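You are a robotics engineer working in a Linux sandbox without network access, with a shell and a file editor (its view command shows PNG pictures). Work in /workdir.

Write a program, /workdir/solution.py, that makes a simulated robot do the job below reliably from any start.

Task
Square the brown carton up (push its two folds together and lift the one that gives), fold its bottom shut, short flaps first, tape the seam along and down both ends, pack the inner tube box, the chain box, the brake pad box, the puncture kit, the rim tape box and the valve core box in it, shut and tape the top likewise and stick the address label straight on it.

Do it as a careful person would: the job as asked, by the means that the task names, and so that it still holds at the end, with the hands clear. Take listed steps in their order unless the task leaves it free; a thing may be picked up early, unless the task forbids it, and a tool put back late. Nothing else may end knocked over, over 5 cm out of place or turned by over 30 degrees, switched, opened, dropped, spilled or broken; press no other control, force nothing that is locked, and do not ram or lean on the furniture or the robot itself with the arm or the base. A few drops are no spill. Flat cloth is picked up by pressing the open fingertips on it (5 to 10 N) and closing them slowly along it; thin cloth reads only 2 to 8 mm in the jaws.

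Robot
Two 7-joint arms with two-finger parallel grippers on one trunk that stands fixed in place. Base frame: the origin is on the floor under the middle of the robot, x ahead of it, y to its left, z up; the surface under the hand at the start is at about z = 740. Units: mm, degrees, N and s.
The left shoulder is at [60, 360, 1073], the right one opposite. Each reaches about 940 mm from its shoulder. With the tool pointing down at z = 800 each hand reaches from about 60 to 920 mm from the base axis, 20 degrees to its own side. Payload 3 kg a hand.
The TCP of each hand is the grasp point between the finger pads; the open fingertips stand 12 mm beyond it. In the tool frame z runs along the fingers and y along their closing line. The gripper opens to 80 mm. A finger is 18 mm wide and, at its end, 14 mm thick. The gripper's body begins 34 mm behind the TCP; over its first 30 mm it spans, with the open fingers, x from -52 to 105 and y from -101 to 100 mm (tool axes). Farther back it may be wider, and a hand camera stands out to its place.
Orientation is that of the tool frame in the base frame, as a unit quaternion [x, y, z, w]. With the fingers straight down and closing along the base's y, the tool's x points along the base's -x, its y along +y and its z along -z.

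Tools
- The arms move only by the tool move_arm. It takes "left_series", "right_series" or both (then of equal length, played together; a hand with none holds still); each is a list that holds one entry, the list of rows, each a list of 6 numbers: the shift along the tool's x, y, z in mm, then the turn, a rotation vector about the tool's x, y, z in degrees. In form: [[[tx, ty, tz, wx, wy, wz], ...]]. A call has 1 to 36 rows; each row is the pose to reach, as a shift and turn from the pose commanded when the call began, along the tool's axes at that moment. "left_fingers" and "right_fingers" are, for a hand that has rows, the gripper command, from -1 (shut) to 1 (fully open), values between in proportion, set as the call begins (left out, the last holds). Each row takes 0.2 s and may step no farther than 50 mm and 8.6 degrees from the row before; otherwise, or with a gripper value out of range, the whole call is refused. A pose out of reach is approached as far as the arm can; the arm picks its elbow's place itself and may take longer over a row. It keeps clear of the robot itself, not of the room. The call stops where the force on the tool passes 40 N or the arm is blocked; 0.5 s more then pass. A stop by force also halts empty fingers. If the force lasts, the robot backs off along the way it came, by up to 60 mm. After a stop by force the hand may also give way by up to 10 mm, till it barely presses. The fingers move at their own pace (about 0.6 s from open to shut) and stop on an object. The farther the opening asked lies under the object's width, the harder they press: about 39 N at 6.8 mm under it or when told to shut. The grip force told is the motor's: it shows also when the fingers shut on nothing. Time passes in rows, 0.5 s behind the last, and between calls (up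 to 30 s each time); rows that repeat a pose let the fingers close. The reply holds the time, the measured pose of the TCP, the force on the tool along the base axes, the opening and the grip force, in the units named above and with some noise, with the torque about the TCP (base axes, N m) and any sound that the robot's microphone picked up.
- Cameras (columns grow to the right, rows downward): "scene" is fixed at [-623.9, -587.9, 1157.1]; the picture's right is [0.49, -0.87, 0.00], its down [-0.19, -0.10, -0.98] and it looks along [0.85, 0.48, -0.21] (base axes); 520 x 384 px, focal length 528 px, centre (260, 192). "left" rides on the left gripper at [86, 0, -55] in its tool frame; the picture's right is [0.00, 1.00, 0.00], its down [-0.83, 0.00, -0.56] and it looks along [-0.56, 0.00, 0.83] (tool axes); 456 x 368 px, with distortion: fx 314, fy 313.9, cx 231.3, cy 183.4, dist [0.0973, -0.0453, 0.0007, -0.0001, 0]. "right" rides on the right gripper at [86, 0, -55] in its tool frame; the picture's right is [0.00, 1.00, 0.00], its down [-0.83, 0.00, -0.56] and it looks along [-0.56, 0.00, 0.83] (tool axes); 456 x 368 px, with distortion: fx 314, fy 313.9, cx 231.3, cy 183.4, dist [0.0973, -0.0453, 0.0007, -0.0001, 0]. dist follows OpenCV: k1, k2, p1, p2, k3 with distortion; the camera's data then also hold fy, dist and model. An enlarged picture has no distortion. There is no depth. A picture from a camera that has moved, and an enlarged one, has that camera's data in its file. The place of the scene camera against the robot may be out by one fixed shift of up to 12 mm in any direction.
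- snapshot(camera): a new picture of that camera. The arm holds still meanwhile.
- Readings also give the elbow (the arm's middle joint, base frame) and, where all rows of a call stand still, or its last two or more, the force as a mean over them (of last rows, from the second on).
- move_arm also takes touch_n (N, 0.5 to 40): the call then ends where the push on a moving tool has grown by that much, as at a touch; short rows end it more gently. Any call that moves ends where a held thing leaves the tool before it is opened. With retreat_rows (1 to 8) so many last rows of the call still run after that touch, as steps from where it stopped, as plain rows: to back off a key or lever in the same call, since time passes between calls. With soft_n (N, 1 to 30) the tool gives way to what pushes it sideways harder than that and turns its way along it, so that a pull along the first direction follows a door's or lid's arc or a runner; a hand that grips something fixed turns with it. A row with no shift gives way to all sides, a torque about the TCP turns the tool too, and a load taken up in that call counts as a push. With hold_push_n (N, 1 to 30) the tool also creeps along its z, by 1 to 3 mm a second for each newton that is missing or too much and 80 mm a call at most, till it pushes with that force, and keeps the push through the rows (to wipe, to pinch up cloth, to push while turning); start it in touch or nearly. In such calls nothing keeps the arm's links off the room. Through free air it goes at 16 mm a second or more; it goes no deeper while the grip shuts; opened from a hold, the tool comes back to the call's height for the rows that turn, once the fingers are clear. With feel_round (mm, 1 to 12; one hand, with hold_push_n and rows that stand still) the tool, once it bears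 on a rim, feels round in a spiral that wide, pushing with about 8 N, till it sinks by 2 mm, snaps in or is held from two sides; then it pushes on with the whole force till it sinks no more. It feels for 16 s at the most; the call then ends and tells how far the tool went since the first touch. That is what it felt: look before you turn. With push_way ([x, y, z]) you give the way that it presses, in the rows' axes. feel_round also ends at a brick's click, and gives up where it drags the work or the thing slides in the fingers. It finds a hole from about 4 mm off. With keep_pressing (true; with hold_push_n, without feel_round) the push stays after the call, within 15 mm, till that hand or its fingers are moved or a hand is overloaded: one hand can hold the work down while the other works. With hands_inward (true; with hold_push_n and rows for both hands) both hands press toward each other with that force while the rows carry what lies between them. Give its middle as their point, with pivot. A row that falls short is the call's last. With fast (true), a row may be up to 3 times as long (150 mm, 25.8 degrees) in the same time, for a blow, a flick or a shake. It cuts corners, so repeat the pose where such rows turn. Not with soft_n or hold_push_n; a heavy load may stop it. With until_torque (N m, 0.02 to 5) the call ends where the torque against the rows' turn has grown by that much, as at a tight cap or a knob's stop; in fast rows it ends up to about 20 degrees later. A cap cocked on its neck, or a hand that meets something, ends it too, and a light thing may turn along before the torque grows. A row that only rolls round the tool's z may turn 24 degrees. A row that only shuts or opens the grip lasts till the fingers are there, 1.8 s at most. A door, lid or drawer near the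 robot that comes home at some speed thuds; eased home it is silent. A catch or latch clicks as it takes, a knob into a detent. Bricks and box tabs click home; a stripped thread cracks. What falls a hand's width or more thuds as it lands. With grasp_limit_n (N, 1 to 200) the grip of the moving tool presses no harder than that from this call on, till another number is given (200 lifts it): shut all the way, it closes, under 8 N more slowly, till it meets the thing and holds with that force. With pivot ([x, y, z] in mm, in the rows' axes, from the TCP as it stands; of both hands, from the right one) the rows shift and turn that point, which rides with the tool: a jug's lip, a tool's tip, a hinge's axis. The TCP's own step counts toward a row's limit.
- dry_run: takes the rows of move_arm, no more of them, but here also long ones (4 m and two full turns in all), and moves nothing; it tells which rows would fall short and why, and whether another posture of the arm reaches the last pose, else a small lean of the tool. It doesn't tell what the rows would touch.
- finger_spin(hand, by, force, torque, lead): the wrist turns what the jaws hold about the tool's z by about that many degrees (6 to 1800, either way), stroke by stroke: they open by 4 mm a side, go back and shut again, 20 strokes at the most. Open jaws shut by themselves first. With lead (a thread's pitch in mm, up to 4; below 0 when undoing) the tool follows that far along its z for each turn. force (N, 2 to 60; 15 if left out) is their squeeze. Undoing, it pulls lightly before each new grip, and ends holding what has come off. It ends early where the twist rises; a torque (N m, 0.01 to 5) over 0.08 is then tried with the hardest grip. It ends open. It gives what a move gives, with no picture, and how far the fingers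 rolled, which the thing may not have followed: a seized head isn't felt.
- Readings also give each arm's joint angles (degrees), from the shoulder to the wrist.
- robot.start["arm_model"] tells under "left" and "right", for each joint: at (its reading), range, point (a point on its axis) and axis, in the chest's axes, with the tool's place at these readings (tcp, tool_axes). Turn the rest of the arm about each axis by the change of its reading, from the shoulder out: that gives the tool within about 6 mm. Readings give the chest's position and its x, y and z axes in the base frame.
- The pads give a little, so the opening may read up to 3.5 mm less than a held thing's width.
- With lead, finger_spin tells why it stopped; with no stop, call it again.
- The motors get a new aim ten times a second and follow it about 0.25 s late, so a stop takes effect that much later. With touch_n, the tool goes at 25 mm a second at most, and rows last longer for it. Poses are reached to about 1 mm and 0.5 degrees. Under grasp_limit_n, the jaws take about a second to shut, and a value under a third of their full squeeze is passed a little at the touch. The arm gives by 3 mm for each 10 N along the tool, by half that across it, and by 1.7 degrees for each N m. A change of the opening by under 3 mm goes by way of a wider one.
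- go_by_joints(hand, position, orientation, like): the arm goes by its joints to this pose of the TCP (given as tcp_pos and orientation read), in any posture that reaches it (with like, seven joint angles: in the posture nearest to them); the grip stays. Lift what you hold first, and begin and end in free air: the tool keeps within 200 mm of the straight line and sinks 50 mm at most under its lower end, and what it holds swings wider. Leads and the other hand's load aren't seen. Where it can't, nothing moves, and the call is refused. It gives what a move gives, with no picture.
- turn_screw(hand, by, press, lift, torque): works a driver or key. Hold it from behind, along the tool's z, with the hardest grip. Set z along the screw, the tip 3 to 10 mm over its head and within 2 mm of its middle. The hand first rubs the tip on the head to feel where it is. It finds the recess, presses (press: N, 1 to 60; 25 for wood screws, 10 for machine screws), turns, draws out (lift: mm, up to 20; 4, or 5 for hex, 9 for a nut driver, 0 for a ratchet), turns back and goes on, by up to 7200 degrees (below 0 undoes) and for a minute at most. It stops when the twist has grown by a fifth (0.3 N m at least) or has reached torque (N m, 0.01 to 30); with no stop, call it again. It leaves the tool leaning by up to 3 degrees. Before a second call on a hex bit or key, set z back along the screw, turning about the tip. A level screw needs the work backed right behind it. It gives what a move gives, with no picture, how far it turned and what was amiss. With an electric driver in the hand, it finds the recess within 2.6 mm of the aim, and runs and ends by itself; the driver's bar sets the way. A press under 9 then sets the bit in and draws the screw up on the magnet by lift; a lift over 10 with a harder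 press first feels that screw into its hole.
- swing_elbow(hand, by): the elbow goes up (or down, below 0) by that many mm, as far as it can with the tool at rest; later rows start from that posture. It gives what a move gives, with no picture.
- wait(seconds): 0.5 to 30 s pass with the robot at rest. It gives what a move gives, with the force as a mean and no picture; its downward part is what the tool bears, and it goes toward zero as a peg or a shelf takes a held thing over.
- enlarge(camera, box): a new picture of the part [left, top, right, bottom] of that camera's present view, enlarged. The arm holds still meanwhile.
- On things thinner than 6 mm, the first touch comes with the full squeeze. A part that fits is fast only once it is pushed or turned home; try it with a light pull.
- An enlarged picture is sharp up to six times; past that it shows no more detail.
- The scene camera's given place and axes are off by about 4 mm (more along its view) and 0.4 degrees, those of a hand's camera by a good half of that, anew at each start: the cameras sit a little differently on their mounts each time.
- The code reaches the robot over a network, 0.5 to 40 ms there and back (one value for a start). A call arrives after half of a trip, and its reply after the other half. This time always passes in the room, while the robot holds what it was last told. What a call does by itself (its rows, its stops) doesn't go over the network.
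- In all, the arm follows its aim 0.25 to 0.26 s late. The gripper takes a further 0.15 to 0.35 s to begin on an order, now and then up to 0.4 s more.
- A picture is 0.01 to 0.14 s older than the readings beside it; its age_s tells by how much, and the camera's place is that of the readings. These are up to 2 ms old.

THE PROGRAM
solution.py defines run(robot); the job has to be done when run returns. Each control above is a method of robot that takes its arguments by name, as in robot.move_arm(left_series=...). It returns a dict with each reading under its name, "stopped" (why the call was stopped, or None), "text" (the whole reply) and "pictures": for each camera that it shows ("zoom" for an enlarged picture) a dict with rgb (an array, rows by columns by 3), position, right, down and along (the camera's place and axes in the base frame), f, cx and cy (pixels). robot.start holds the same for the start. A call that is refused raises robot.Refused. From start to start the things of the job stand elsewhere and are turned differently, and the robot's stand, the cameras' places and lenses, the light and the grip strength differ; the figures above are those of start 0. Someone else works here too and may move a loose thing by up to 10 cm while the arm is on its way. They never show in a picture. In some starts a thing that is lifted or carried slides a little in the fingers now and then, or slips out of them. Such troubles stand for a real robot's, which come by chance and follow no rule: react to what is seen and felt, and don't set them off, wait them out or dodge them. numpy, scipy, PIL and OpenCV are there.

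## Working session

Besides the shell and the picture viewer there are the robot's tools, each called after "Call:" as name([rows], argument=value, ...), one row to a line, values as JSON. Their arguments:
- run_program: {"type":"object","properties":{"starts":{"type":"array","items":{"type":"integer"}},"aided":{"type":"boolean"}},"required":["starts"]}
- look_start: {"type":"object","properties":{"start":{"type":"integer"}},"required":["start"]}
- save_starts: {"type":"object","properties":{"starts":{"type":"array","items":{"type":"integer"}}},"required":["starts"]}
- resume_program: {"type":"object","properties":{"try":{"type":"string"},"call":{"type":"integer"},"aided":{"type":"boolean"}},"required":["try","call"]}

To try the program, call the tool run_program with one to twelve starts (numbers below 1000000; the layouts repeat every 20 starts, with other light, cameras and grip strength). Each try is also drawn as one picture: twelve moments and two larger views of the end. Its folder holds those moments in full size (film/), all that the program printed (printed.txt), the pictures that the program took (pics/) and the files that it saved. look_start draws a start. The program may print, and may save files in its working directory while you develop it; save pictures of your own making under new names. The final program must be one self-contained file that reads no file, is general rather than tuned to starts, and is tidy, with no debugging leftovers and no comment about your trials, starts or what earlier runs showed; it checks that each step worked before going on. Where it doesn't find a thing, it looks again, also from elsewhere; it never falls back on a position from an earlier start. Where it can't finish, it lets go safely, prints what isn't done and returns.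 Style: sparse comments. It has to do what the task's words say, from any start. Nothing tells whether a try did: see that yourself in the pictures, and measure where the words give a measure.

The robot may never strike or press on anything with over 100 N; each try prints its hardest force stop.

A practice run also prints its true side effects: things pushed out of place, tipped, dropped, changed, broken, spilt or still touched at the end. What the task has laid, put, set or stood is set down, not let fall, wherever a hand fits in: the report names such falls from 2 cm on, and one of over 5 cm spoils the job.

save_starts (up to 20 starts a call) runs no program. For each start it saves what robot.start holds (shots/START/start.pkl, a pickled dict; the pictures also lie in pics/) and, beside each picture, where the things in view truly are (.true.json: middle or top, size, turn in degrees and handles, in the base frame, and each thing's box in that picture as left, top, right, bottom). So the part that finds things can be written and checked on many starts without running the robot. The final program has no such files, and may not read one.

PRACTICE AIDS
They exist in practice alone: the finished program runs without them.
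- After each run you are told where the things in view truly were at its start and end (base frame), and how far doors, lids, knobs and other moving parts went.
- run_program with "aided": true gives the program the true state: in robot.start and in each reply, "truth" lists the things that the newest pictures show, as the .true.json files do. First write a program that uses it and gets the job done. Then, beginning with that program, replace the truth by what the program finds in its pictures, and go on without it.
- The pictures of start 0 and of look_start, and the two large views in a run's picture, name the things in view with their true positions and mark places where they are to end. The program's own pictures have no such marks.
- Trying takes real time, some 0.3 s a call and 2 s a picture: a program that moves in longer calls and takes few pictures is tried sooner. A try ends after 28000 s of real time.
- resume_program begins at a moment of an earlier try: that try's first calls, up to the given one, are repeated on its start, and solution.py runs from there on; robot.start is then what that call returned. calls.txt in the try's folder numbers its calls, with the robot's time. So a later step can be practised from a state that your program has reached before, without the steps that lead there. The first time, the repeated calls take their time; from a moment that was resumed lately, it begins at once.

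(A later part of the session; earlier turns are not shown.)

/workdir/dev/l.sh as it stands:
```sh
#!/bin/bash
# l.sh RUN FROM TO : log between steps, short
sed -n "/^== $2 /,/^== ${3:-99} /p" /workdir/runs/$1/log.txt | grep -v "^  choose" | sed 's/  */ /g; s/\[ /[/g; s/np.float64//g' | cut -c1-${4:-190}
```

View /workdir/tmp/m.png

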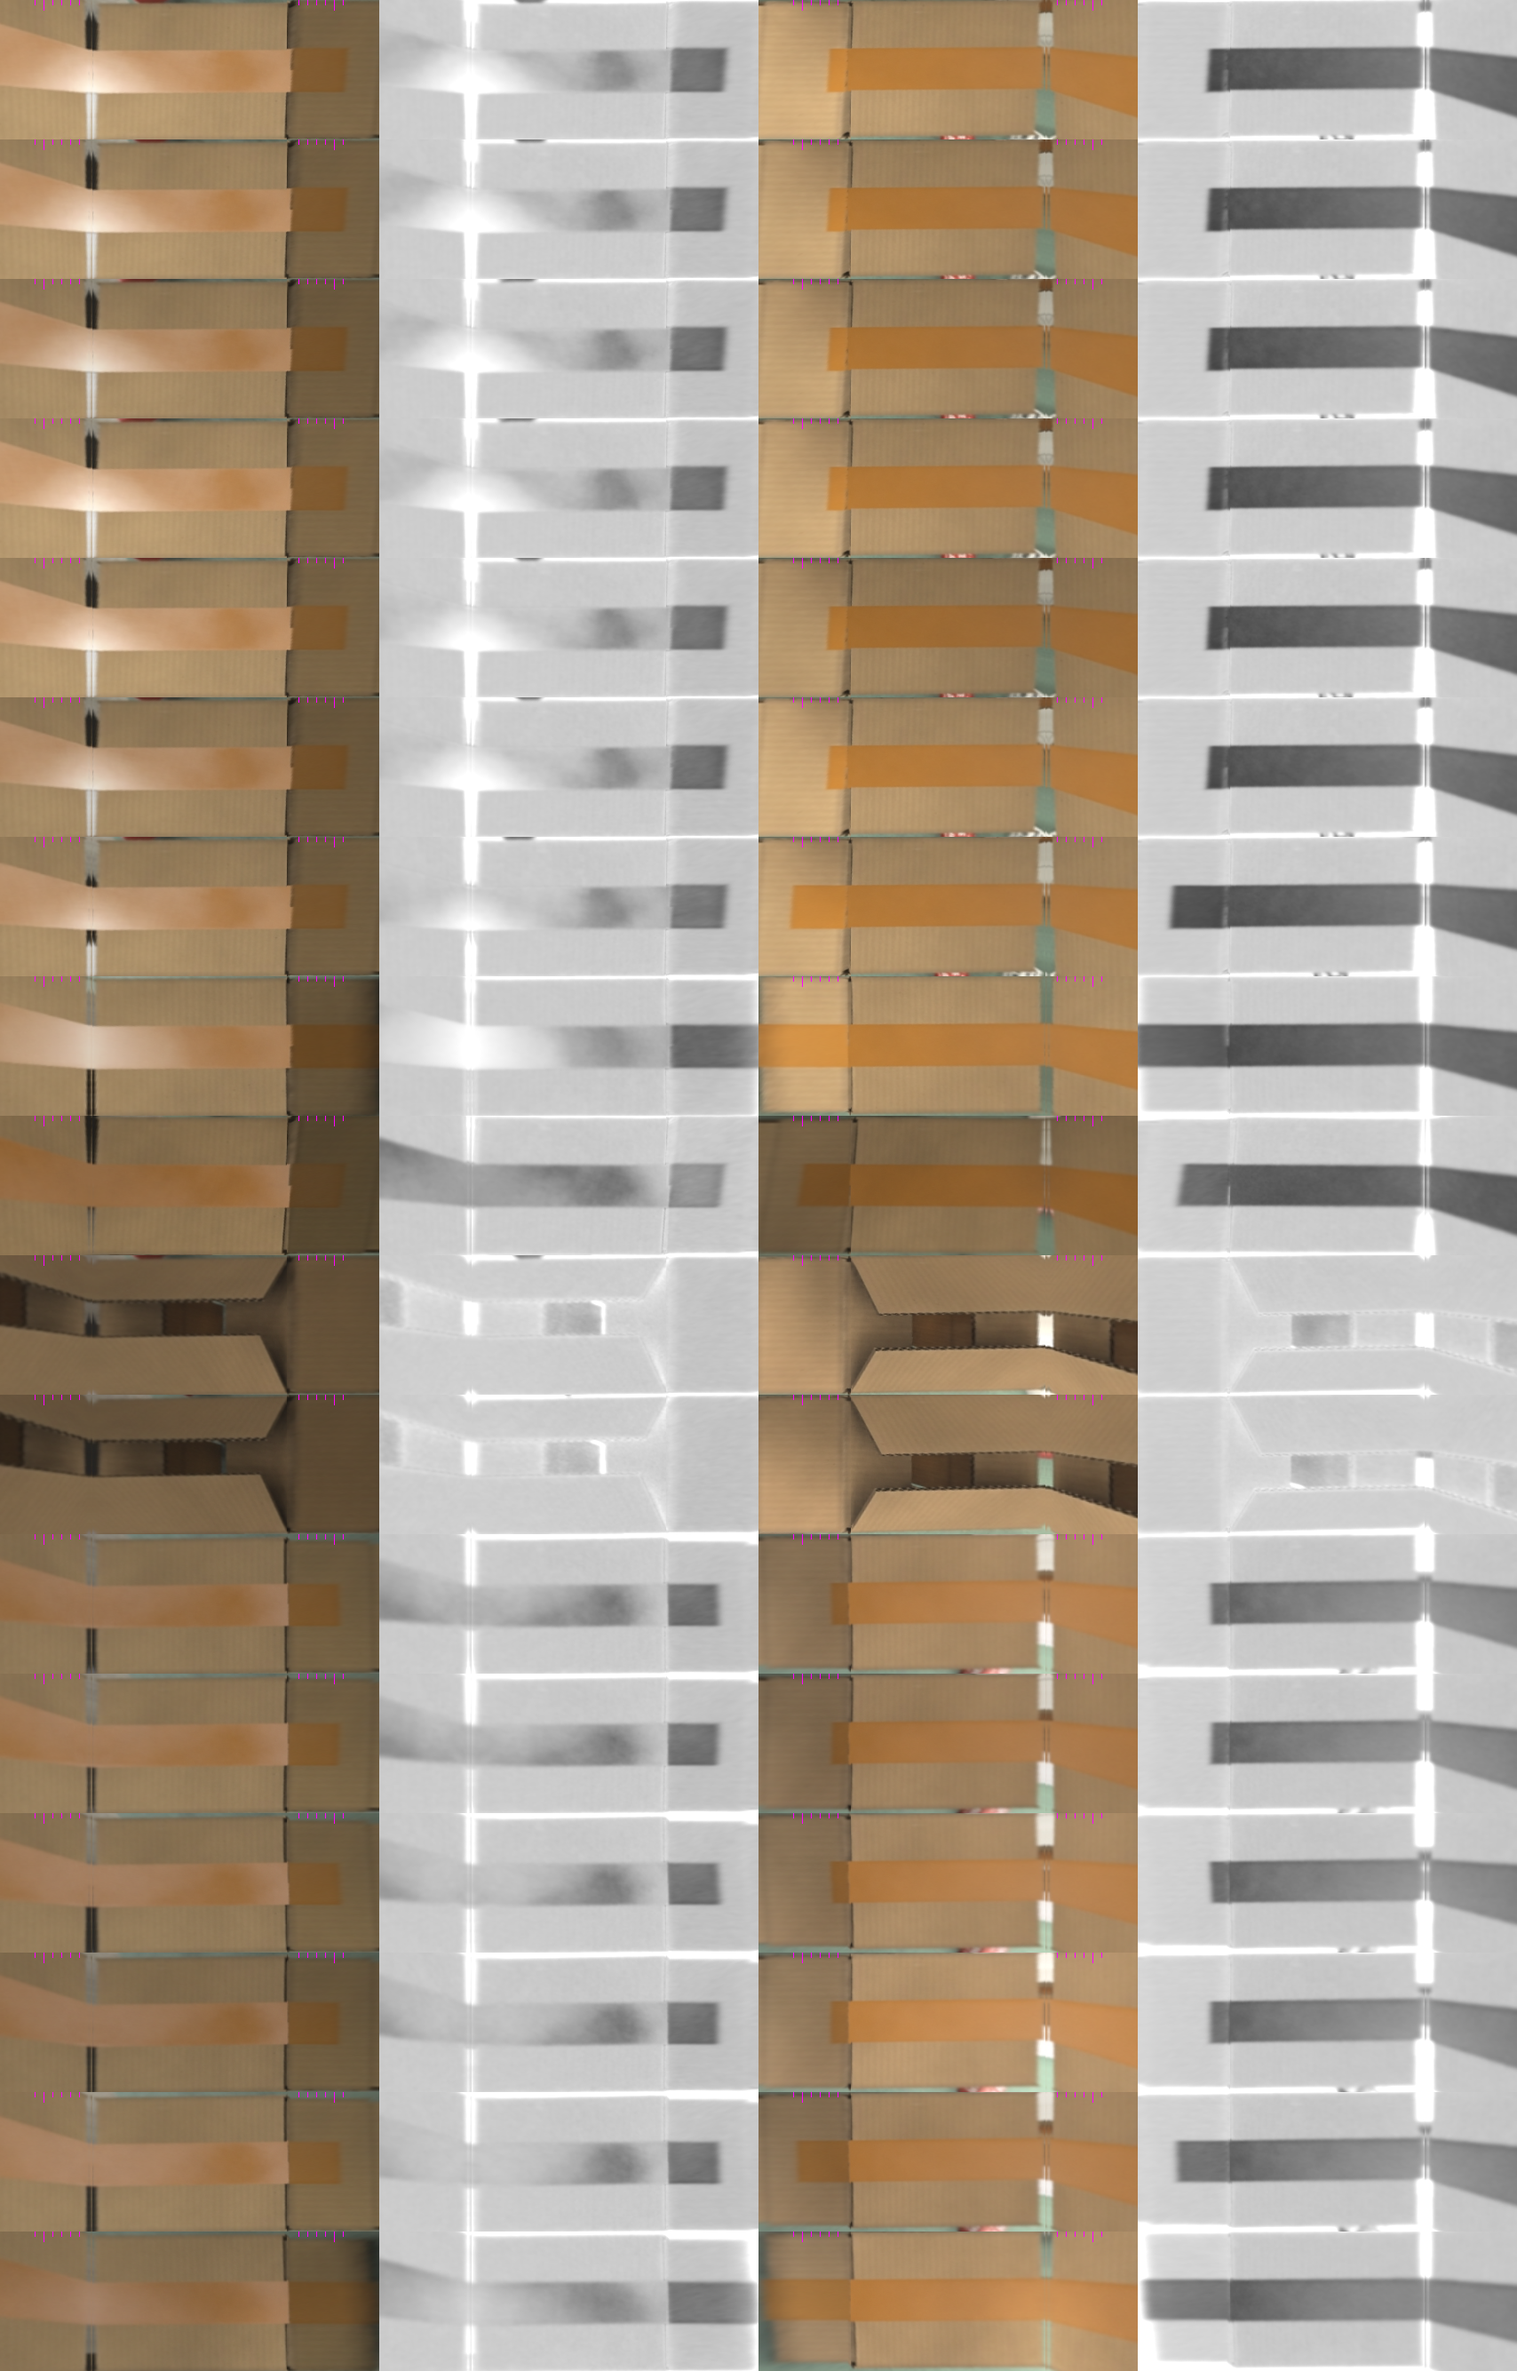

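```bash
cd /workdir; r(){ grep -E '^  R |PRINT' runs/$1/log.txt | awk '{ if ($1=="R") {printf "%s %s %s %s%s%s|", $3,$4,$5,$6,($7=="g22"?"":" "$7),($8?" SNAP":"")} else print "\n"$0}' | sed 's/142,-43/\n142,-43/g' | cut -c1-${2:-1700}; echo; }; echo 9; r 061_start9; echo 7; r 061_start7
```

```text
9

142,-43 t0 n0 F-0.0,-0.4|134,-43 t0 n0 F0.2,0.6|131,-43 t0 n0 F-0.1,-0.9|128,-43 t0 n0 F0.1,0.1|125,-43 t0 n0 F0.8,-0.4|122,-43 t0 n0 F4.3,0.9|122,-34 t0 n0 F4.3,0.8|122,-25 t0 n0 F4.0,0.2|121,-16 t0 n0 F4.6,0.8|120,-12 t0 n18 F4.3,-0.7|119,-8 t0 n0 F4.5,-0.4|119,-4 t0 n3 F4.3,-0.8|119,-0 t0 n0 F4.7,-0.2|119,4 t0 n6 F3.9,2.8|117,7 t0 n36 F2.7,3.5|113,9 t0 n61 F3.4,5.0|110,12 t0 n64 F4.1,3.3|107,15 t0 n47 F-0.0,2.5|103,15 t0 n77 F0.4,3.0|99,14 t0 n90 F0.1,2.8|90,13 t0 n90 F0.7,5.9|81,12 t0 n90 F1.0,9.1|72,13 t0 n90 F1.0,8.1|40,13 t0 n90 F1.0,8.7|0,13 t10 n90 F0.6,9.1|-35,13 t25 n90 F0.8,8.2|-65,13 t42 n90 F-0.4,5.6|-90,12 t56 n90 F-1.0,7.0|-95,12 t56 n90 F0.2,4.6|-100,12 t56 n96 F0.1,5.4|-105,11 t56 n97 F0.0,6.9|-110,12 t56 n98 F-0.3,5.9|-115,12 t56 n101 F-3.6,6.4|-120,9 t56 n127 F-0.2,0.2|-120,4 t56 n157 F-5.4,8.5|-125,2 t56 n131 F0.3,-0.4|-125,-3 t56 n161 F-0.7,0.5|-122,-8 t56 n180 F-9.0,10.1|-128,-10 t56 n140 F-1.2,7.0|-133,-10 t56 n108 F0.1,-0.1|-135,-15 t56 n138 F-0.4,0.6|-134,-20 t56 n168 F-0.1,-0.2|-131,-28 t56 n180 F0.7,-0.9|-128,-36 t56 n180 F-0.5,0.2|-126,-44 t56 n180 F-0.9,0.2|-124,-52 t56 n180 F-3.7,0.8|-123,-60 t56 n180 F-3.9,1.2|-122,-60 t48 n180 F-2.9,-0.1|-121,-60 t44 n180 F-3.3,-0.0|-119,-60 t40 n180 F-6.1,5.8 SNAP|-144,-60 t40 n180 F-0.3,0.3|-165,83 t20 n180 F-0.1,-0.3|
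PRINT tape the bottom: the tape does not run along the seam and down both ends

142,-43 t0 n0 F0.0,0.1|134,-43 t0 n0 F0.3,0.5|131,-43 t0 n0 F0.1,0.0|128,-43 t0 n0 F0.1,0.1|125,-43 t0 n0 F0.6,0.8|122,-43 t0 n0 F2.5,-0.1|119,-43 t0 n0 F4.1,0.9|118,-43 t0 n0 F4.4,0.2|118,-34 t0 n0 F4.4,-0.9|118,-25 t0 n0 F4.1,-0.4|117,-16 t0 n0 F4.4,0.4|116,-12 t0 n13 F4.9,-0.1|116,-8 t0 n7 F4.8,-1.0|116,-4 t0 n0 F4.2,-0.2|116,-0 t0 n5 F5.0,0.8|115,4 t0 n17 F3.7,1.7|112,7 t0 n33 F3.4,5.0|109,9 t0 n63 F4.7,3.7|107,13 t0 n46 F2.7,4.8|103,15 t0 n69 F0.2,2.4|99,14 t0 n90 F0.4,3.6|90,13 t0 n90 F1.0,8.2|81,13 t0 n90 F0.7,6.9|72,13 t0 n90 F0.9,6.9|40,12 t0 n90 F0.8,7.5|-0,12 t10 n90 F0.9,8.3 SNAP|-35,12 t25 n90 F0.3,8.6|-65,12 t42 n90 F0.6,4.1|-90,9 t56 n90 F0.1,5.2|-95,9 t56 n90 F-0.7,6.9|-100,9 t56 n103 F-0.8,6.9|-105,9 t56 n105 F-0.3,6.3|-110,9 t56 n101 F-0.8,6.7|-116,9 t56 n105 F-3.3,5.4|-120,6 t56 n129 F-2.9,5.9|-124,4 t56 n124 F0.1,0.0|-125,-1 t56 n154 F-0.1,0.1|-122,-6 t56 n180 F-9.0,7.1|-126,-10 t56 n150 F-5.0,7.7|-131,-12 t56 n131 F0.1,-0.2|-131,-17 t56 n161 F0.1,-0.0|-128,-22 t56 n180 F0.4,-0.5|-125,-30 t56 n180 F-3.0,0.8|-124,-38 t56 n180 F-3.4,1.1|-123,-46 t56 n180 F-4.1,1.4|-123,-54 t56 n180 F-5.1,1.8|-123,-62 t56 n180 F-4.5,1.0|-123,-62 t48 n180 F-2.7,-0.7|-121,-62 t44 n180 F-4.7,1.6|-121,-62 t40 n180 F-6.3,6.5|-122,-62 t36 n180 F-7.3,9.3|-124,-62 t32 n180 F-7.8,11.3|-149,-62 t32 n180 F-0.0,0.2|-165,83 t20 n180 F-0.1,0.4|
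PRINT tape the bottom: the tape does not run along the seam and down both ends

142,-43 t0 n0 F-0.2,0.7|134,-43 t0 n0 F0.1,1.1|131,-43 t0 n0 F0.0,0.5|128,-43 t0 n0 F-0.0,-0.3|125,-43 t0 n0 F2.3,0.1|122,-43 t0 n0 F4.1,0.4|121,-43 t0 n0 F4.1,-0.8|120,-43 t0 n0 F4.7,0.3|120,-34 t0 n0 F4.5,0.1|120,-25 t0 n0 F4.7,0.4|120,-16 t0 n0 F4.1,1.2|118,-12 t0 n24 F5.0,0.1|118,-8 t0 n9 F4.7,-0.3|118,-4 t0 n4 F4.7,0.5|117,-0 t0 n14 F4.6,1.8|116,3 t0 n29 F4.3,2.6|114,7 t0 n39 F3.1,4.1|110,9 t0 n61 F4.4,3.9|108,12 t0 n50 F2.2,4.6|104,14 t0 n72 F0.6,5.1|100,14 t0 n90 F0.2,3.8|91,12 t0 n90 F0.8,6.6|82,12 t0 n90 F1.1,8.7|73,12 t0 n90 F0.9,7.4|40,12 t0 n90 F0.9,7.9|-0,12 t10 n90 F0.2,8.4|-35,12 t25 n90 F0.1,8.4|-65,12 t42 n90 F0.0,4.4|-90,10 t56 n90 F-0.7,5.0|-95,9 t56 n90 F0.1,6.4|-100,9 t56 n97 F0.1,6.1|-105,10 t56 n97 F0.9,4.3|-110,9 t56 n90 F-0.3,6.7|-115,9 t56 n101 F-1.3,0.8|-118,5 t56 n131 F-2.2,4.7|-122,2 t56 n123 F-1.4,0.5|-124,-3 t56 n153 F-2.0,0.0|-122,-8 t56 n180 F-4.8,4.5|-125,-11 t56 n145 F-4.3,7.9|-130,-13 t56 n126 F0.3,-0.4|-131,-18 t56 n156 F0.0,-0.1|-128,-23 t56 n180 F-0.0,0.2|-125,-31 t56 n180 F-0.2,0.1|-122,-39 t56 n180 F-3.5,0.7|-122,-47 t56 n180 F-3.7,0.6|-121,-55 t56 n180 F-5.3,2.1|-122,-63 t56 n180 F-4.2,1.2|-121,-63 t48 n180 F-2.4,-0.3|-119,-63 t44 n180 F-4.6,0.9|-119,-63 t40 n180 F-7.8,7.1|-121,-63 t36 n180 F-8.5,10.2|-146,-63 t36 n180 F-0.1,0.4|-165,83 t20 n180 F0.1,-0.0 SNAP|
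142,-43 t0 n0 F0.0,0.4|134,-43 t0 n0 F0.3,0.2|131,-43 t0 n0 F0.0,0.5|128,-43 t0 n0 F0.1,0.5|125,-43 t0 n0 F2.0,0.2|122,-43 t0 n0 F3.4,1.1|120,-43 t0 n0 F4.6,-0.5|120,-34 t0 n0 F4.1,0.8|119,-25 t0 n0 F4.4,-0.8|119,-16 t0 n0 F4.1,-0.1|118,-12 t0 n7 F4.7,0.6|118,-8 t0 n15 F4.6,-0.4|117,-4 t0 n3 F4.8,0.0|117,-0 t0 n8 F4.8,0.4|117,4 t0 n13 F5.0,-0.1|117,8 t0 n7 F3.1,1.2|114,11 t0 n29 F3.8,4.5|111,14 t0 n58 F3.4,4.1|108,16 t0 n58 F4.7,3.7|105,20 t0 n46 F0.5,4.6|102,21 t0 n76 F-0.1,0.4|93,18 t0 n90 F1.0,7.5|84,18 t0 n90 F0.5,5.6|75,17 t0 n90 F1.0,9.2|40,18 t0 n90 F1.0,9.3|0,18 t10 n90 F0.7,7.6|-35,18 t25 n90 F0.1,3.9|-65,16 t42 n90 F-0.2,7.1|-90,15 t56 n90 F-0.1,3.9|-95,13 t56 n90 F0.8,5.7|-100,14 t56 n90 F-0.6,6.0|-105,13 t56 n104 F0.2,5.8|-110,14 t56 n96 F0.6,6.2|-115,15 t56 n93 F0.5,-0.5|-118,10 t56 n123 F-2.6,5.6|-122,7 t56 n123 F-1.8,0.4|-124,2 t56 n153 F-2.6,0.5|-123,-3 t56 n177 F-9.3,7.8|-127,-6 t56 n148 F-4.1,7.0|-132,-8 t56 n128 F0.4,-0.2|-132,-13 t56 n158 F0.5,-0.4|-129,-18 t56 n180 F-0.0,-0.1|-126,-26 t56 n180 F-2.0,0.7|-125,-34 t56 n180 F-3.5,1.1|-124,-42 t56 n180 F-3.6,1.3|-123,-50 t56 n180 F-3.8,1.9 SNAP|-123,-58 t56 n180 F-4.4,1.5|-123,-58 t48 n180 F-1.8,-1.2|-120,-58 t44 n180 F-3.9,-0.2|-119,-58 t40 n180 F-8.9,8.8 SNAP|-144,-58 t40 n180 F0.2,-0.3|-165,83 t20 n180 F0.1,-0.6|

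7

142,-43 t0 n0 F-0.0,-0.4|134,-43 t0 n0 F0.2,1.0|131,-43 t0 n0 F0.2,1.2|128,-43 t0 n0 F-0.2,-0.3|125,-43 t0 n0 F0.0,0.3|122,-43 t0 n0 F1.6,0.3|119,-43 t0 n0 F3.3,0.3|117,-43 t0 n0 F4.2,-0.4|116,-43 t0 n0 F4.4,0.1|116,-34 t0 n0 F4.0,0.1 g23|115,-25 t0 n0 F4.1,0.3|114,-16 t0 n0 F3.9,-0.3|113,-12 t0 n4 F4.3,-0.4|113,-8 t0 n3 F4.1,-0.5|112,-4 t0 n1 F4.2,0.1|111,-0 t0 n10 F4.3,-0.3|111,4 t0 n4 F4.0,-0.7 g23|110,8 t0 n0 F4.1,1.4 g23|108,11 t0 n27 F4.2,1.8 g23|106,15 t0 n31 F3.1,4.5 g23|103,17 t0 n61 F4.4,3.2 g23|101,20 t0 n44 F2.7,5.5 g23|92,20 t0 n90 F0.5,4.8|83,19 t0 n90 F0.7,8.1|74,19 t0 n90 F1.2,9.1|40,19 t0 n90 F6.3,10.1 g23|0,20 t10 n90 F0.1,4.6|-35,19 t25 n90 F0.3,4.2|-65,17 t42 n90 F0.3,6.3|-90,15 t56 n90 F-0.2,4.2|-95,14 t56 n90 F-0.7,7.4|-100,14 t56 n103 F-0.0,6.9|-105,15 t56 n98 F-0.8,5.9|-110,14 t56 n105 F-0.8,6.6|-116,14 t56 n105 F-1.3,6.5|-121,13 t56 n109 F-0.3,0.4|-123,9 t56 n139 F-5.9,8.8|-128,7 t56 n132 F-0.7,0.1|-128,2 t56 n162 F-2.0,0.3|-126,-3 t56 n178 F-3.7,5.2|-130,-7 t56 n138 F-0.0,5.9|-135,-7 t56 n98 F-0.2,-0.0|-138,-11 t56 n128 F0.1,-0.1|-138,-17 t56 n158 F0.0,-0.1|-135,-25 t56 n180 F0.3,-0.3|-132,-33 t56 n180 F-0.6,0.4|-130,-41 t56 n180 F-0.9,1.0|-128,-49 t56 n180 F-0.4,-0.1|-125,-57 t56 n180 F-2.8,0.9|-124,-57 t48 n180 F-2.1,0.1|-122,-57 t44 n180 F-2.4,-0.4|-120,-57 t40 n180 F-5.4,4.0|-120,-57 t36 n180 F-7.9,11.0 g23|-145,-57 t36 n180 F-0.1,0.6 g23|-165,83 t20 n180 F-0.0,0.3|
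PRINT tape the bottom: the tape does not run along the seam and down both ends

142,-43 t0 n0 F-0.2,0.2|134,-43 t0 n0 F0.1,0.6|131,-43 t0 n0 F0.2,0.9|128,-43 t0 n0 F-0.1,-0.5|125,-43 t0 n0 F1.4,-0.2|122,-43 t0 n0 F3.2,-0.0|120,-43 t0 n0 F4.1,0.8|119,-43 t0 n0 F3.9,-0.3|117,-43 t0 n0 F4.1,0.1|116,-43 t0 n0 F4.1,0.0|115,-43 t0 n0 F4.0,0.1|113,-43 t0 n0 F4.4,0.3|113,-34 t0 n0 F4.1,-0.6|113,-25 t0 n0 F3.9,-0.2|112,-16 t0 n0 F4.1,0.5 g23|111,-12 t0 n15 F4.4,1.1 g23|109,-9 t0 n22 F4.7,-0.3 g23|109,-5 t0 n4 F3.8,0.3 g23|107,-1 t0 n12 F4.4,-1.1 g23|107,3 t0 n0 F4.4,-0.7 g23|107,7 t0 n0 F3.5,2.3 g23|105,10 t0 n30 F3.0,4.1 g23|101,13 t0 n60 F3.7,1.7 g23|92,11 t0 n90 F6.2,7.4 g24|83,11 t0 n90 F6.2,7.3 g24|74,10 t0 n90 F6.6,8.3 g26|40,11 t0 n90 F5.2,2.7 g24|-0,9 t10 n90 F5.8,-2.0 g28|-35,6 t25 n90 F1.1,6.1 g26|-65,5 t42 n90 F-0.0,4.6 g24|-90,3 t56 n90 F-1.1,5.4 g24|-95,2 t56 n90 F0.6,4.0 g24|-100,1 t56 n90 F0.0,6.5 g24|-105,2 t56 n98 F0.3,5.4 g24|-110,1 t56 n95 F-0.1,5.4 g24|-115,1 t56 n99 F0.5,6.3 g24|-120,2 t56 n94 F-0.0,5.3 g24|-125,1 t56 n98 F1.4,4.7 g24|-130,1 t56 n90 F0.8,6.2 g24|-135,2 t56 n91 F-0.2,6.2 g24|-140,2 t56 n100 F-0.5,7.5 g24|-146,3 t56 n102 F1.0,5.1 g24|-151,3 t56 n90 F0.6,4.7 g24|-156,3 t56 n91 F1.1,4.1 g24|-161,2 t56 n90 F0.5,5.4 g24|-166,2 t56 n92 F-0.3,5.7 g24|-171,1 t56 n101 F0.8,5.4 g24|-176,2 t56 n90 F1.2,4.6 g24|-181,1 t56 n90 F0.3,6.3 g24|-186,2 t56 n95 F0.4,5.7 g24|-191,2 t56 n94 F-0.4,5.6 g24|-196,2 t56 n102 F0.4,6.1 g24|-201,2 t56 n95 F0.9,6.0 g24|-206,3 t56 n90 F0.7,4.7 g24|-211,3 t56 n90 F3.1,1.2 g24|-216,-0 t56 n90 F6.4,-2.2 g24|-221,-3 t56 n90 F8.3,-4.3 g23|-226,-6 t56 n90 F3.6,-5.8 g25|-231,-9 t56 n90 F5.5,-9.9 g26|-236,-12 t56 n90 F3.9,-9.1 g28|-241,-15 t56 n90 F2.9,-9.8 g29|
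PRINT tape the bottom: the roller does not follow the carton

142,-43 t0 n0 F-0.1,0.3|134,-43 t0 n0 F-0.1,-0.1|131,-43 t0 n0 F-0.1,-1.0|128,-43 t0 n0 F-0.6,-1.3|125,-43 t0 n0 F1.7,0.6|122,-43 t0 n0 F3.1,0.0|120,-43 t0 n0 F3.9,0.4|118,-43 t0 n0 F4.3,0.2|117,-43 t0 n0 F4.2,-0.6|116,-43 t0 n0 F4.1,-0.7|115,-43 t0 n0 F4.2,-0.8|114,-43 t0 n0 F4.5,1.6|114,-34 t0 n0 F3.9,-0.6|113,-25 t0 n0 F4.2,-0.6|113,-16 t0 n0 F4.1,0.1 g23|112,-12 t0 n10 F4.3,-0.1 g23|111,-8 t0 n6 F4.4,-0.5 g23|111,-4 t0 n1 F4.2,-0.1 g23|110,-0 t0 n7 F4.4,-0.1 g23|109,4 t0 n7 F4.1,0.1 g23|108,7 t0 n9 F3.5,3.5 g23|105,11 t0 n39 F3.2,1.6 g23|102,14 t0 n34 F3.7,2.4 g23|100,17 t0 n41 F3.2,6.7 g23|91,16 t0 n90 F0.3,4.2|82,15 t0 n90 F0.8,7.8|73,15 t0 n90 F0.8,7.4|40,15 t0 n90 F2.0,11.8|0,16 t10 n90 F0.3,4.0|-35,15 t25 n90 F1.3,6.7|-65,14 t42 n90 F0.3,4.7|-90,11 t56 n90 F0.5,4.4|-95,10 t56 n90 F0.9,5.3|-100,10 t56 n90 F-0.0,5.7|-105,10 t56 n98 F0.4,6.1|-110,11 t56 n94 F-0.2,6.0|-115,11 t56 n100 F-1.9,6.5|-120,10 t56 n115 F-2.4,3.9|-124,6 t56 n129 F-3.4,5.0|-128,3 t56 n133 F0.1,-0.2|-127,-2 t56 n163 F-1.1,-0.2|-125,-7 t56 n180 F-5.1,7.0|-129,-10 t56 n140 F0.6,5.7|-134,-11 t56 n100 F-0.6,0.3|-137,-15 t56 n130 F-0.3,0.2|-137,-21 t56 n160 F-0.2,0.2|-134,-29 t56 n180 F-0.7,0.5|-132,-37 t56 n180 F-0.0,0.1|-129,-45 t56 n180 F-0.0,-0.2|-126,-53 t56 n180 F-0.1,-0.0|-124,-61 t56 n180 F-2.9,1.0|-123,-61 t48 n180 F-1.7,-0.0|-120,-61 t44 n180 F-3.3,0.6|-119,-61 t40 n180 F-4.9,4.8|-119,-61 t36 n180 F-8.4,11.7|-144,-61 t36 n180 F0.2,-0.3 g23|-165,83 t20 n180 F-0.3,0.4|
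PRINT tape the bottom: the tape does not run along the seam and down both ends

PRINT tape the bottom: stopped in row 3 (right hand): the held thing left the tool; the commanded pose is now the measured one

PRINT tape the bottom: stopped in row 4 (left hand): the force on the tool passed its limit at 40 N (the readings are from after the stop) (hand on the other arm); the commanded pose is now the measured one
```

```bash
cd /workdir; dev/l.sh 061_start7 5 99 170 | grep -v '^ R' | head -75 | awk 'NR<32 || NR>50'; grep -c . runs/061_start7/calls.txt; sed -n 100,104p runs/061_start7/calls.txt | cut -c1-300
```

```text
== 5 fold the long bottom flaps (call 67, 114s)
 68 move 117s l [472 51 1036] F[-0.1 0.2 -0.6] g60 r [582 -147 1034] F[-0.3 -0.2 0.7] g60 
 70 move 118s l [473 50 973] F[0. -0.5 0.6] g60 r [582 -145 972] F[-0.4 0. 1.6] g60 
 71 move 121s l [509 -15 940] F[-3.4 4.7 6.4] g60 [17, 12, 25, 135, 32, 10, -51] r [546 -81 938] F[1.9 -5.4 6.8] g60 [34, 15, -12, 121, 39, 54, -121] 
 72 move 122s l [509 -15 937] F[-3.1 3.4 7.5] g60 r [546 -81 935] F[1.2 -3.1 7.1] g60 
 73 move 124s l [487 25 981] F[0.2 -0.3 -0.1] g60 r [566 -121 980] F[0.4 -0.5 -0.7] g60 
 74 move 126s l [526 120 1146] F[-0.2 -0.6 0.8] g80 r [527 -212 1143] F[0.4 1.1 0.7] g80 
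 76 find_carton [528. -50.7 27.9 0.3 92.3 89.2 45.3 47.4] err [-1.0 0.3] -0.1 | C[491.0, 17.0, 866.0] y-152.0 t90 bbf=44.8 bw=90.1 fbf=42.7 lbf=86.7 lw=89.9 rbf=86.4 rw=8
== 6 tape the bottom (call 76, 126s)
 77 move 131s r [509 -321 1041] F[-1.5 -0.2 0.9] g50 [16, -14, -8, 139, -12, 57, 15] 
 79 move 132s r [508 -320 885] F[-0.6 0.4 -0.1] g50 
 80 find_gun [690.1 -354.4 -0.3] err [-1.7 -0.6] -0.3 0.2s
 81 move 134s r [505 -322 817] F[0.3 0.9 -0.3] g50 
 82 move 135s r [505 -321 771] F[0. 0. 0.2] g50 
 83 move 137s r [506 -320 772] F[-0.4 1.7 2.8] g24 T[-24 1 -8] 
 84 move 138s r [504 -321 830] F[-0.8 0.2 -3.4] g22 T[11 28 -7] 
 85 move 140s r [505 -322 1069] F[0.9 0.4 -3.8] g22 T[7 30 -2] 
 86 move 143s l [476 -80 1032] F[-0.3 0.1 -1. ] g80 [14, 14, 34, 109, -9, 60, -100] 
 87 move 143s l [476 -80 1013] F[0.1 0.7 0.5] g80 
 88 move 144s l [476 -81 972] F[0.7 -0.6 2.6] g80 
 89 move 145s l [475 -81 964] F[0.3 -1.3 3.6] g65 
 90 move 147s l [475 -81 956] F[0.6 -1.3 5.4] g54 
 91 move 148s l [475 -81 947] F[0.6 0.3 7.8] g45 
 92 move 149s l [475 -82 935] F[0. 0.3 7.9] g42 
 93 move 151s l [475 -82 931] F[0.8 -0.1 8.2] g41 
 94 move 156s r [692 32 1128] F[-0.1 -0.8 -3.3] g22 T[0 -8 9] [10, 48, 8, 63, 80, 99, 68] 
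 95 move 157s r [685 28 1055] F[0.6 -0.9 -4.6] g22 T[0 -3 7] 
 96 move 158s r [678 25 1054] F[0.2 -0.2 -3.2] g22 T[-1 -7 8] 
 97 move 159s r [675 24 1054] F[-0.8 -0.5 -3. ] g22 T[-3 -9 9] 
 98 move 160s r [672 22 1055] F[0.2 0.2 -4.5] g22 T[0 -5 10] 
 99 move 161s r [669 22 1054] F[0.1 -0.2 -3.9] g22 T[3 -9 8] 
 119 move 180s r [623 -3 1118] F[1.4 0.9 4.9] g22 T[-4 5 18] 
 120 move 184s l [515 15 975] F[-1. -1.6 -0.3] g40 [8, 6, 33, 133, 96, 12, -114] 
 121 move 186s l [515 14 933] F[-0.4 -1. 15.4] g50 
 122 move 187s r [595 -19 1120] F[5.2 2.3 5.9] g23 T[-23 13 -78] 
 123 move 190s r [529 -52 1121] F[0.6 -1. 0.4] g22 T[1 2 12] [6, 16, 5, 113, 78, 102, 40] 
 124 move 193s r [456 -91 1114] F[0.5 0.7 0.2] g22 T[0 6 -5] [3, 4, 4, 129, 75, 104, 20] 
 125 move 196s r [384 -129 1091] F[0.3 0.3 2.2] g22 T[1 -3 -44] [1, -4, 2, 143, 71, 106, -4] 
 126 move 198s r [331 -157 1060] F[-0.7 0.7 -0.2] g22 T[0 1 -26] [0, -9, 0, 153, 66, 106, -24] 
 127 move 199s r [327 -160 1059] F[-0.2 -0.8 3.4] g22 T[1 -6 -63] 
 128 move 200s r [322 -162 1060] F[0. -1. 2.] g22 T[0 -11 -65] 
 129 move 201s r [317 -164 1060] F[-0.7 -0.8 1.4] g22 T[1 -3 -42] 
 130 move 202s r [313 -166 1059] F[-1.2 0.9 2.7] g22 T[1 0 -51] 
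 131 move 203s r [309 -170 1060] F[-1.4 -0.3 2.2] g22 T[0 5 -43] 
 132 move 204s r [303 -172 1058] F[-0.2 0.4 -3.3] g22 T[4 -2 26] 
 133 move 205s r [300 -173 1055] F[-5. -3.3 4.5] g22 T[1 -8 -15] 
 134 move 206s r [297 -176 1052] F[-0.7 -0.3 -4.2] g22 T[9 0 36] 
 135 move 207s r [297 -176 1047] F[-2.4 -0.4 -4.3] g22 T[6 -3 50] 
 136 move 207s r [298 -175 1043] F[-3.8 -1.8 0.3] g22 T[2 -3 6] 
 137 move 208s r [295 -176 1039] F[-0.5 0.4 1.3] g22 T[7 -8 -52] 
 138 move 209s r [290 -178 1038] F[-1.1 0.8 -4.9] g22 T[4 -1 30] 
 139 move 210s r [288 -179 1034] F[-0.1 0.6 -4.1] g22 T[4 -4 28] 
 140 move 211s r [288 -179 1028] F[0.9 -0.5 -3.5] g22 T[4 -3 29] 
 141 move 212s r [292 -179 1020] F[0.5 -0.2 -4.4] g22 T[3 -2 28] 
 142 move 213s r [294 -178 1011] F[-0.5 0.3 -3.4] g22 T[3 -4 31] 
 143 move 214s r [295 -177 1003] F[-1.6 -0.3 -4.2] g22 T[4 -2 26] 
417
100 161.6 s move_arm
101 162.5 s move_arm
102 163.4 s move_arm
103 164.3 s move_arm
104 165.4 s move_arm
```

View /workdir/runs/061_start7/film.png

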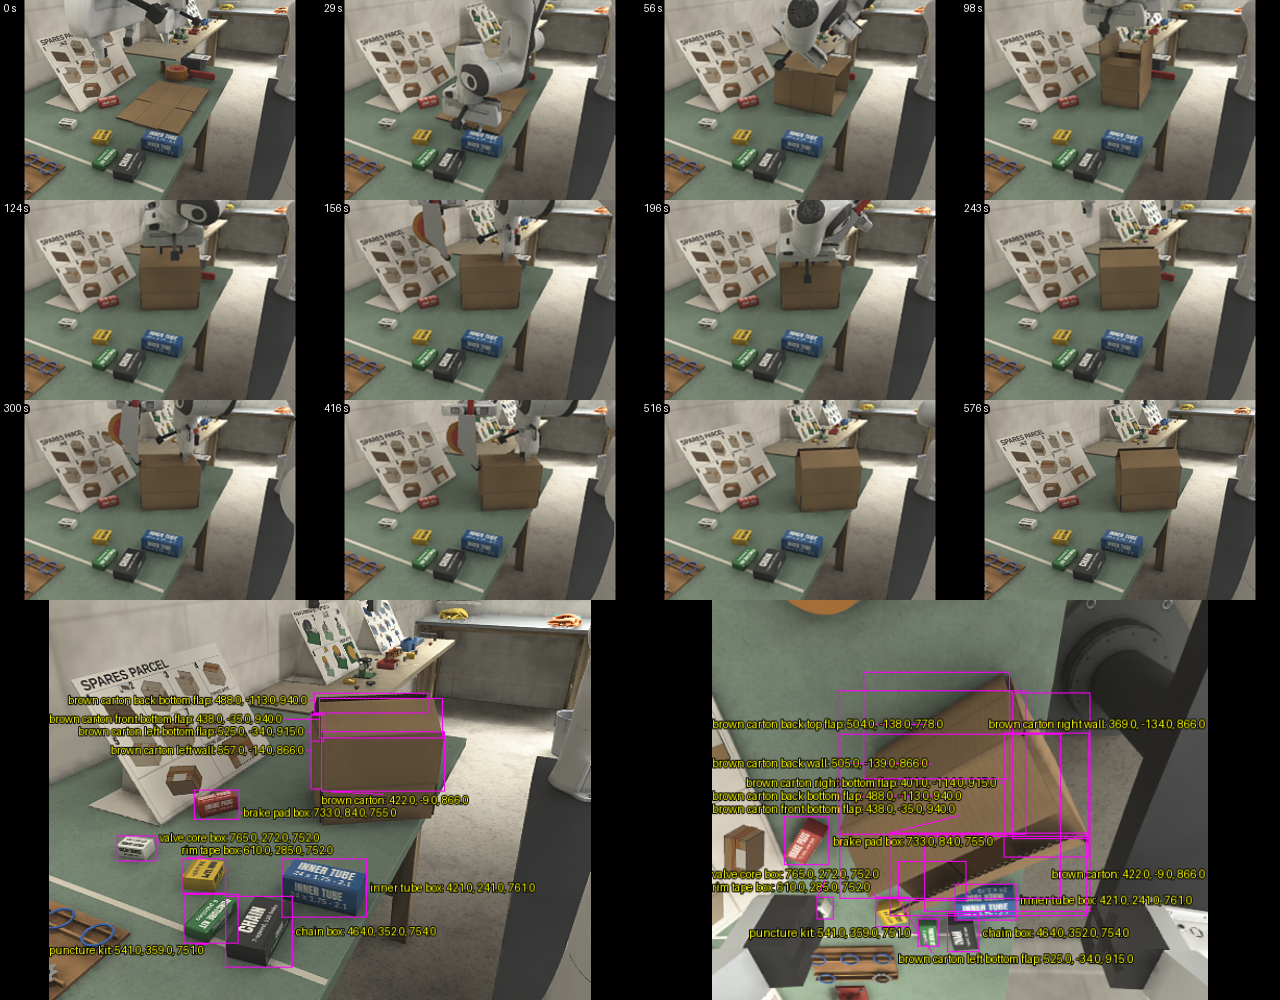

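```bash
cd /workdir; grep -l "rip" runs/*/log.txt runs/*/printed.txt 2>/dev/null | tr '\n' ' ' | cut -c1-1500; echo; grep -h "grasp_force\|grip" runs/061_start7/log.txt | head -3; f=$(grep -l "SOUND.*rip" runs/*/log.txt | head -30 | tail -12 | head -1); echo $f; grep -B1 "SOUND" $f | cut -c1-150 | head -40
```

```text
runs/055_start2/log.txt runs/055_start5/log.txt runs/055_start8/log.txt runs/058_start1/log.txt runs/058_start5/log.txt runs/058_start8/log.txt runs/059_start4/log.txt runs/059_start6/log.txt runs/061_start0/log.txt runs/061_start9/log.txt 

runs/055_start2/log.txt
    89 move 161s r [ 597  177 1048] F[ 5.   1.2 -3.6] g22 q 
    89 SOUND ['heard: rip']
    90 move 163s r [ 597  177 1102] F[ 1.8  0.1 -2.2] g22 q 
    90 SOUND ['heard: rip']
--
    94 move 169s r [ 557  164 1111] F[0.3 0.8 3.6] g22 q 
    94 SOUND ['heard: rip']
--
    97 move 176s r [ 523  152 1111] F[0.3 0.  3.4] g22 q 
    97 SOUND ['heard: rip']
    98 move 179s r [ 453  129 1114] F[0.7 0.3 3.3] g22 q 
    98 SOUND ['heard: rip, rip']
    99 move 182s r [ 369  100 1108] F[ 0.2 -0.4  3.8] g22 q 
    99 SOUND ['heard: rip, rip']
    100 move 185s r [ 284   70 1085] F[-0.9  0.8  3.1] g22 q 
    100 SOUND ['heard: rip']
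    101 move 188s r [ 228   50 1055] F[ 1.2 -0.1  1.5] g22 q 
    101 SOUND ['heard: rip']
--
    112 move 202s r [ 211   44 1026] F[-3.  -1.5 -4.1] g22 q 
    112 SOUND ['heard: rip']
--
    115 move 205s r [ 210   44 1005] F[-2.4 -1.2 -2.7] g22 q 
    115 SOUND ['heard: rip']
--
    119 move 210s r [ 251   58 1029] F[-3.9 -1.9 -3.9] g22 q 
    119 SOUND ['heard: snap']
```

```bash
cd /workdir; grep -B2 "SOUND" runs/061_start9/log.txt | grep -E "SOUND|R " | cut -c1-150 | head -24; echo; for r in 055_start5 055_start8; do echo $r;  sed -n '/^== 6/,/^== 7/p' runs/$r/log.txt | grep -v " l \[" | sed 's/  */ /g; s/\[ /[/g; s/ move//; s/SOUND//' | cut -c1-70 | sed -n 9,52p | tr '\n' '|'; echo; done
```

```text
  R 143 -121,-60 t44 n180 F-3.3,-0.0 g22 
    144 SOUND ['heard: snap']
  R 212 40,12 t0 n90 F0.8,7.5 g22 
    213 SOUND ['heard: snap']
  R 335 -146,-63 t36 n180 F-0.1,0.4 g22 
    336 SOUND ['heard: snap']
  R 581 -124,-42 t56 n180 F-3.6,1.3 g22 
    582 SOUND ['heard: snap, rip']
  R 585 -120,-58 t44 n180 F-3.9,-0.2 g22 
    586 SOUND ['heard: snap']

055_start5
 73 145s r [448 -263 1072] F[0.2 -0.1 -4.1] g22 q | 82 159s r [672 52 1164] F[0.4 -1.7 -4.5] g22 q | 83 162s r [616 138 1049] F[0.8 -0.2 -4. ] g22 q | 84 163s r [614 136 1050] F[0. 0.2 -3.7] g22 q | 85 164s r [612 135 1050] F[0. 0.3 -3.9] g22 q | 86 165s r [610 134 1050] F[0.1 -0.4 -4.3] g22 q | 87 166s r [608 132 1050] F[1.9 1.9 -3.1] g22 q | 88 167s r [607 131 1050] F[1.9 1.4 -4.4] g22 q | 89 168s r [605 129 1050] F[4.2 2.4 -3.5] g22 q | 90 170s r [605 129 1102] F[4.3 2.9 -4.9] g22 q | 90  ['heard: rip']| 91 172s r [596 125 1116] F[0.7 0.6 -1.2] g22 q | 92 173s r [586 120 1116] F[1.1 0.7 2.8] g22 q | 92  ['heard: rip']| 93 174s r [576 113 1116] F[1.2 0.1 3.4] g22 q | 93  ['heard: rip']| 94 175s r [565 107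 1116] F[1.6 1.8 4.5] g22 q | 94  ['heard: rip']| 97 183s r [534 88 1116] F[0.7 -0.2 2.9] g22 q | 97  ['heard: rip']| 98 186s r [472 51 1119] F[1.2 0.1 3.3] g22 q | 98  ['heard: rip']| 99 189s r [396 7 1112] F[0.8 0.8 3.8] g22 q | 99  ['heard: rip, rip']| 100 192s r [318 -40 1089] F[-0.2 -0.4 0.7] g22 q | 100  ['heard: rip']| 101 194s r [266 -71 1060] F[1. 0.7 0.3] g22 q | 101  ['heard: rip']| 102 199s r [239 -87 1022] F[-0.4 0.4 -4. ] g22 q | 103 200s r [241 -86 1021] F[0.5 -0.2 -3.9] g22 q | 104 201s r [242 -86 1021] F[-0.1 -0.7 -4.9] g22 q | 105 202s r [244 -84 1021] F[-0.7 -0.1 -4.1] g22 q | 106 203s r [245 -84 1022] F[0.1 -0.3 -4. ] g22 q | 107 204s r [246 -83 1021] F[0.1 0.2 -4.8] g22 q | 108 205s r [247 -82 1021] F[-0.3 -0.4 -4. ] g22 q | 109 206s r [248 -82 1021] F[-1.3 -1.6 -2.8] g22 q | 110 206s r [248 -82 1027] F[-1.2 -1.1 -4. ] g22 q | 111 208s r [248 -81 1021] F[-3.8 -1.2 -3.3] g22 q | 111  ['heard: rip']| 112 209s r [248 -82 1014] F[-3.4 -1.1 -2.9] g22 q | 113 210s r [248 -81 1006] F[-2.8 -1.4 -3.3] g22 q | 114 211s r [248 -82 998] F[-1.1 -0.7 -3.8] g22 q | 115 212s r [261 -74 1011] F[-2.8 -1.4 -3.6] g22 q | 116 214s r [275 -66 1023] F[-2.5 -1. -4.6] g22 q |
055_start8
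 76 148s r [555 -171 1071] F[0. -1.1 -4.7] g22 q | 85 163s r [720 17 1165] F[-0.1 -0.5 -4.3] g22 q | 86 166s r [689 112 1048] F[-0.3 -0.5 -3.3] g22 q | 87 167s r [686 111 1049] F[0.7 0.5 -4.8] g22 q | 88 168s r [684 110 1049] F[0.1 -0.6 -5. ] g22 q | 89 168s r [682 110 1049] F[-0.1 0. -3.2] g22 q | 90 169s r [679 109 1049] F[2. 0.9 -3.5] g22 q | 91 170s r [678 109 1048] F[2.5 -0.2 -4.2] g22 q | 92 171s r [676 108 1049] F[4.5 1.7 -3.7] g22 q | 93 173s r [676 108 1099] F[2.7 1.6 -4. ] g22 q | 93  ['heard: rip']| 94 176s r [667 107 1114] F[0.7 0.6 -2.8] g22 q | 95 177s r [656 102 1115] F[-0.3 -0.1 -1.3] g22 q | 95  ['heard: rip']| 96 178s r [644 100 1115] F[0.5 0.4 6. ] g22 q | 96  ['heard: rip']| 97 179s r [632 96 1115] F[1. -0.2 5.9] g22 q | 100 187s r [597 88 1115] F[0.7 -0.7 4.6] g22 q | 100  ['heard: rip']| 101 189s r [527 67 1117] F[1.4 0.2 6.8] g22 q | 101  ['heard: rip']| 102 193s r [442 44 1111] F[1. 0.4 1.8] g22 q | 102  ['heard: rip, rip']| 103 196s r [353 20 1088] F[0.3 -0.6 0.4] g22 q | 103  ['heard: rip']| 104 198s r [297 4 1057] F[1.5 0.5 3. ] g22 q | 104  ['heard: rip']| 105 203s r [268 -4 1018] F[0. -0.1 -4.1] g22 q | 106 204s r [269 -4 1018] F[-0.7 0. -3.7] g22 q | 107 205s r [269 -3 1019] F[-0.3 0. -4.6] g22 q | 108 206s r [270 -3 1018] F[-0.4 0.2 -4.4] g22 q | 109 206s r [272 -2 1018] F[0.7 -1.1 -3.9] g22 q | 110 208s r [274 -2 1019] F[-0.1 0.1 -3.7] g22 q | 111 208s r [275 -2 1018] F[1.1 0.5 -4.5] g22 q | 112 210s r [277 -2 1018] F[-2.1 -1.9 -4.2] g22 q | 113 210s r [277 -1 1018] F[-3.5 -1.6 -4.2] g22 q | 114 211s r [278 -2 1024] F[-3.8 -1. -4.1] g22 q | 115 212s r [277 -2 1019] F[-2.7 -0.4 -2.8] g22 q | 115  ['heard: rip']| 116 213s r [277 -1 1012] F[-4.7 -0.9 -2.9] g22 q | 117 215s r [278 -1 1004] F[-4.3 -1.1 -3.1] g22 q | 117  ['heard: rip']| 118 216s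 r [278 0 996] F[-4.5 -1.7 -2.1] g22 q | 119 217s r [292 3 1010] F[-3.2 -0.6 -3.7] g22 q |
```

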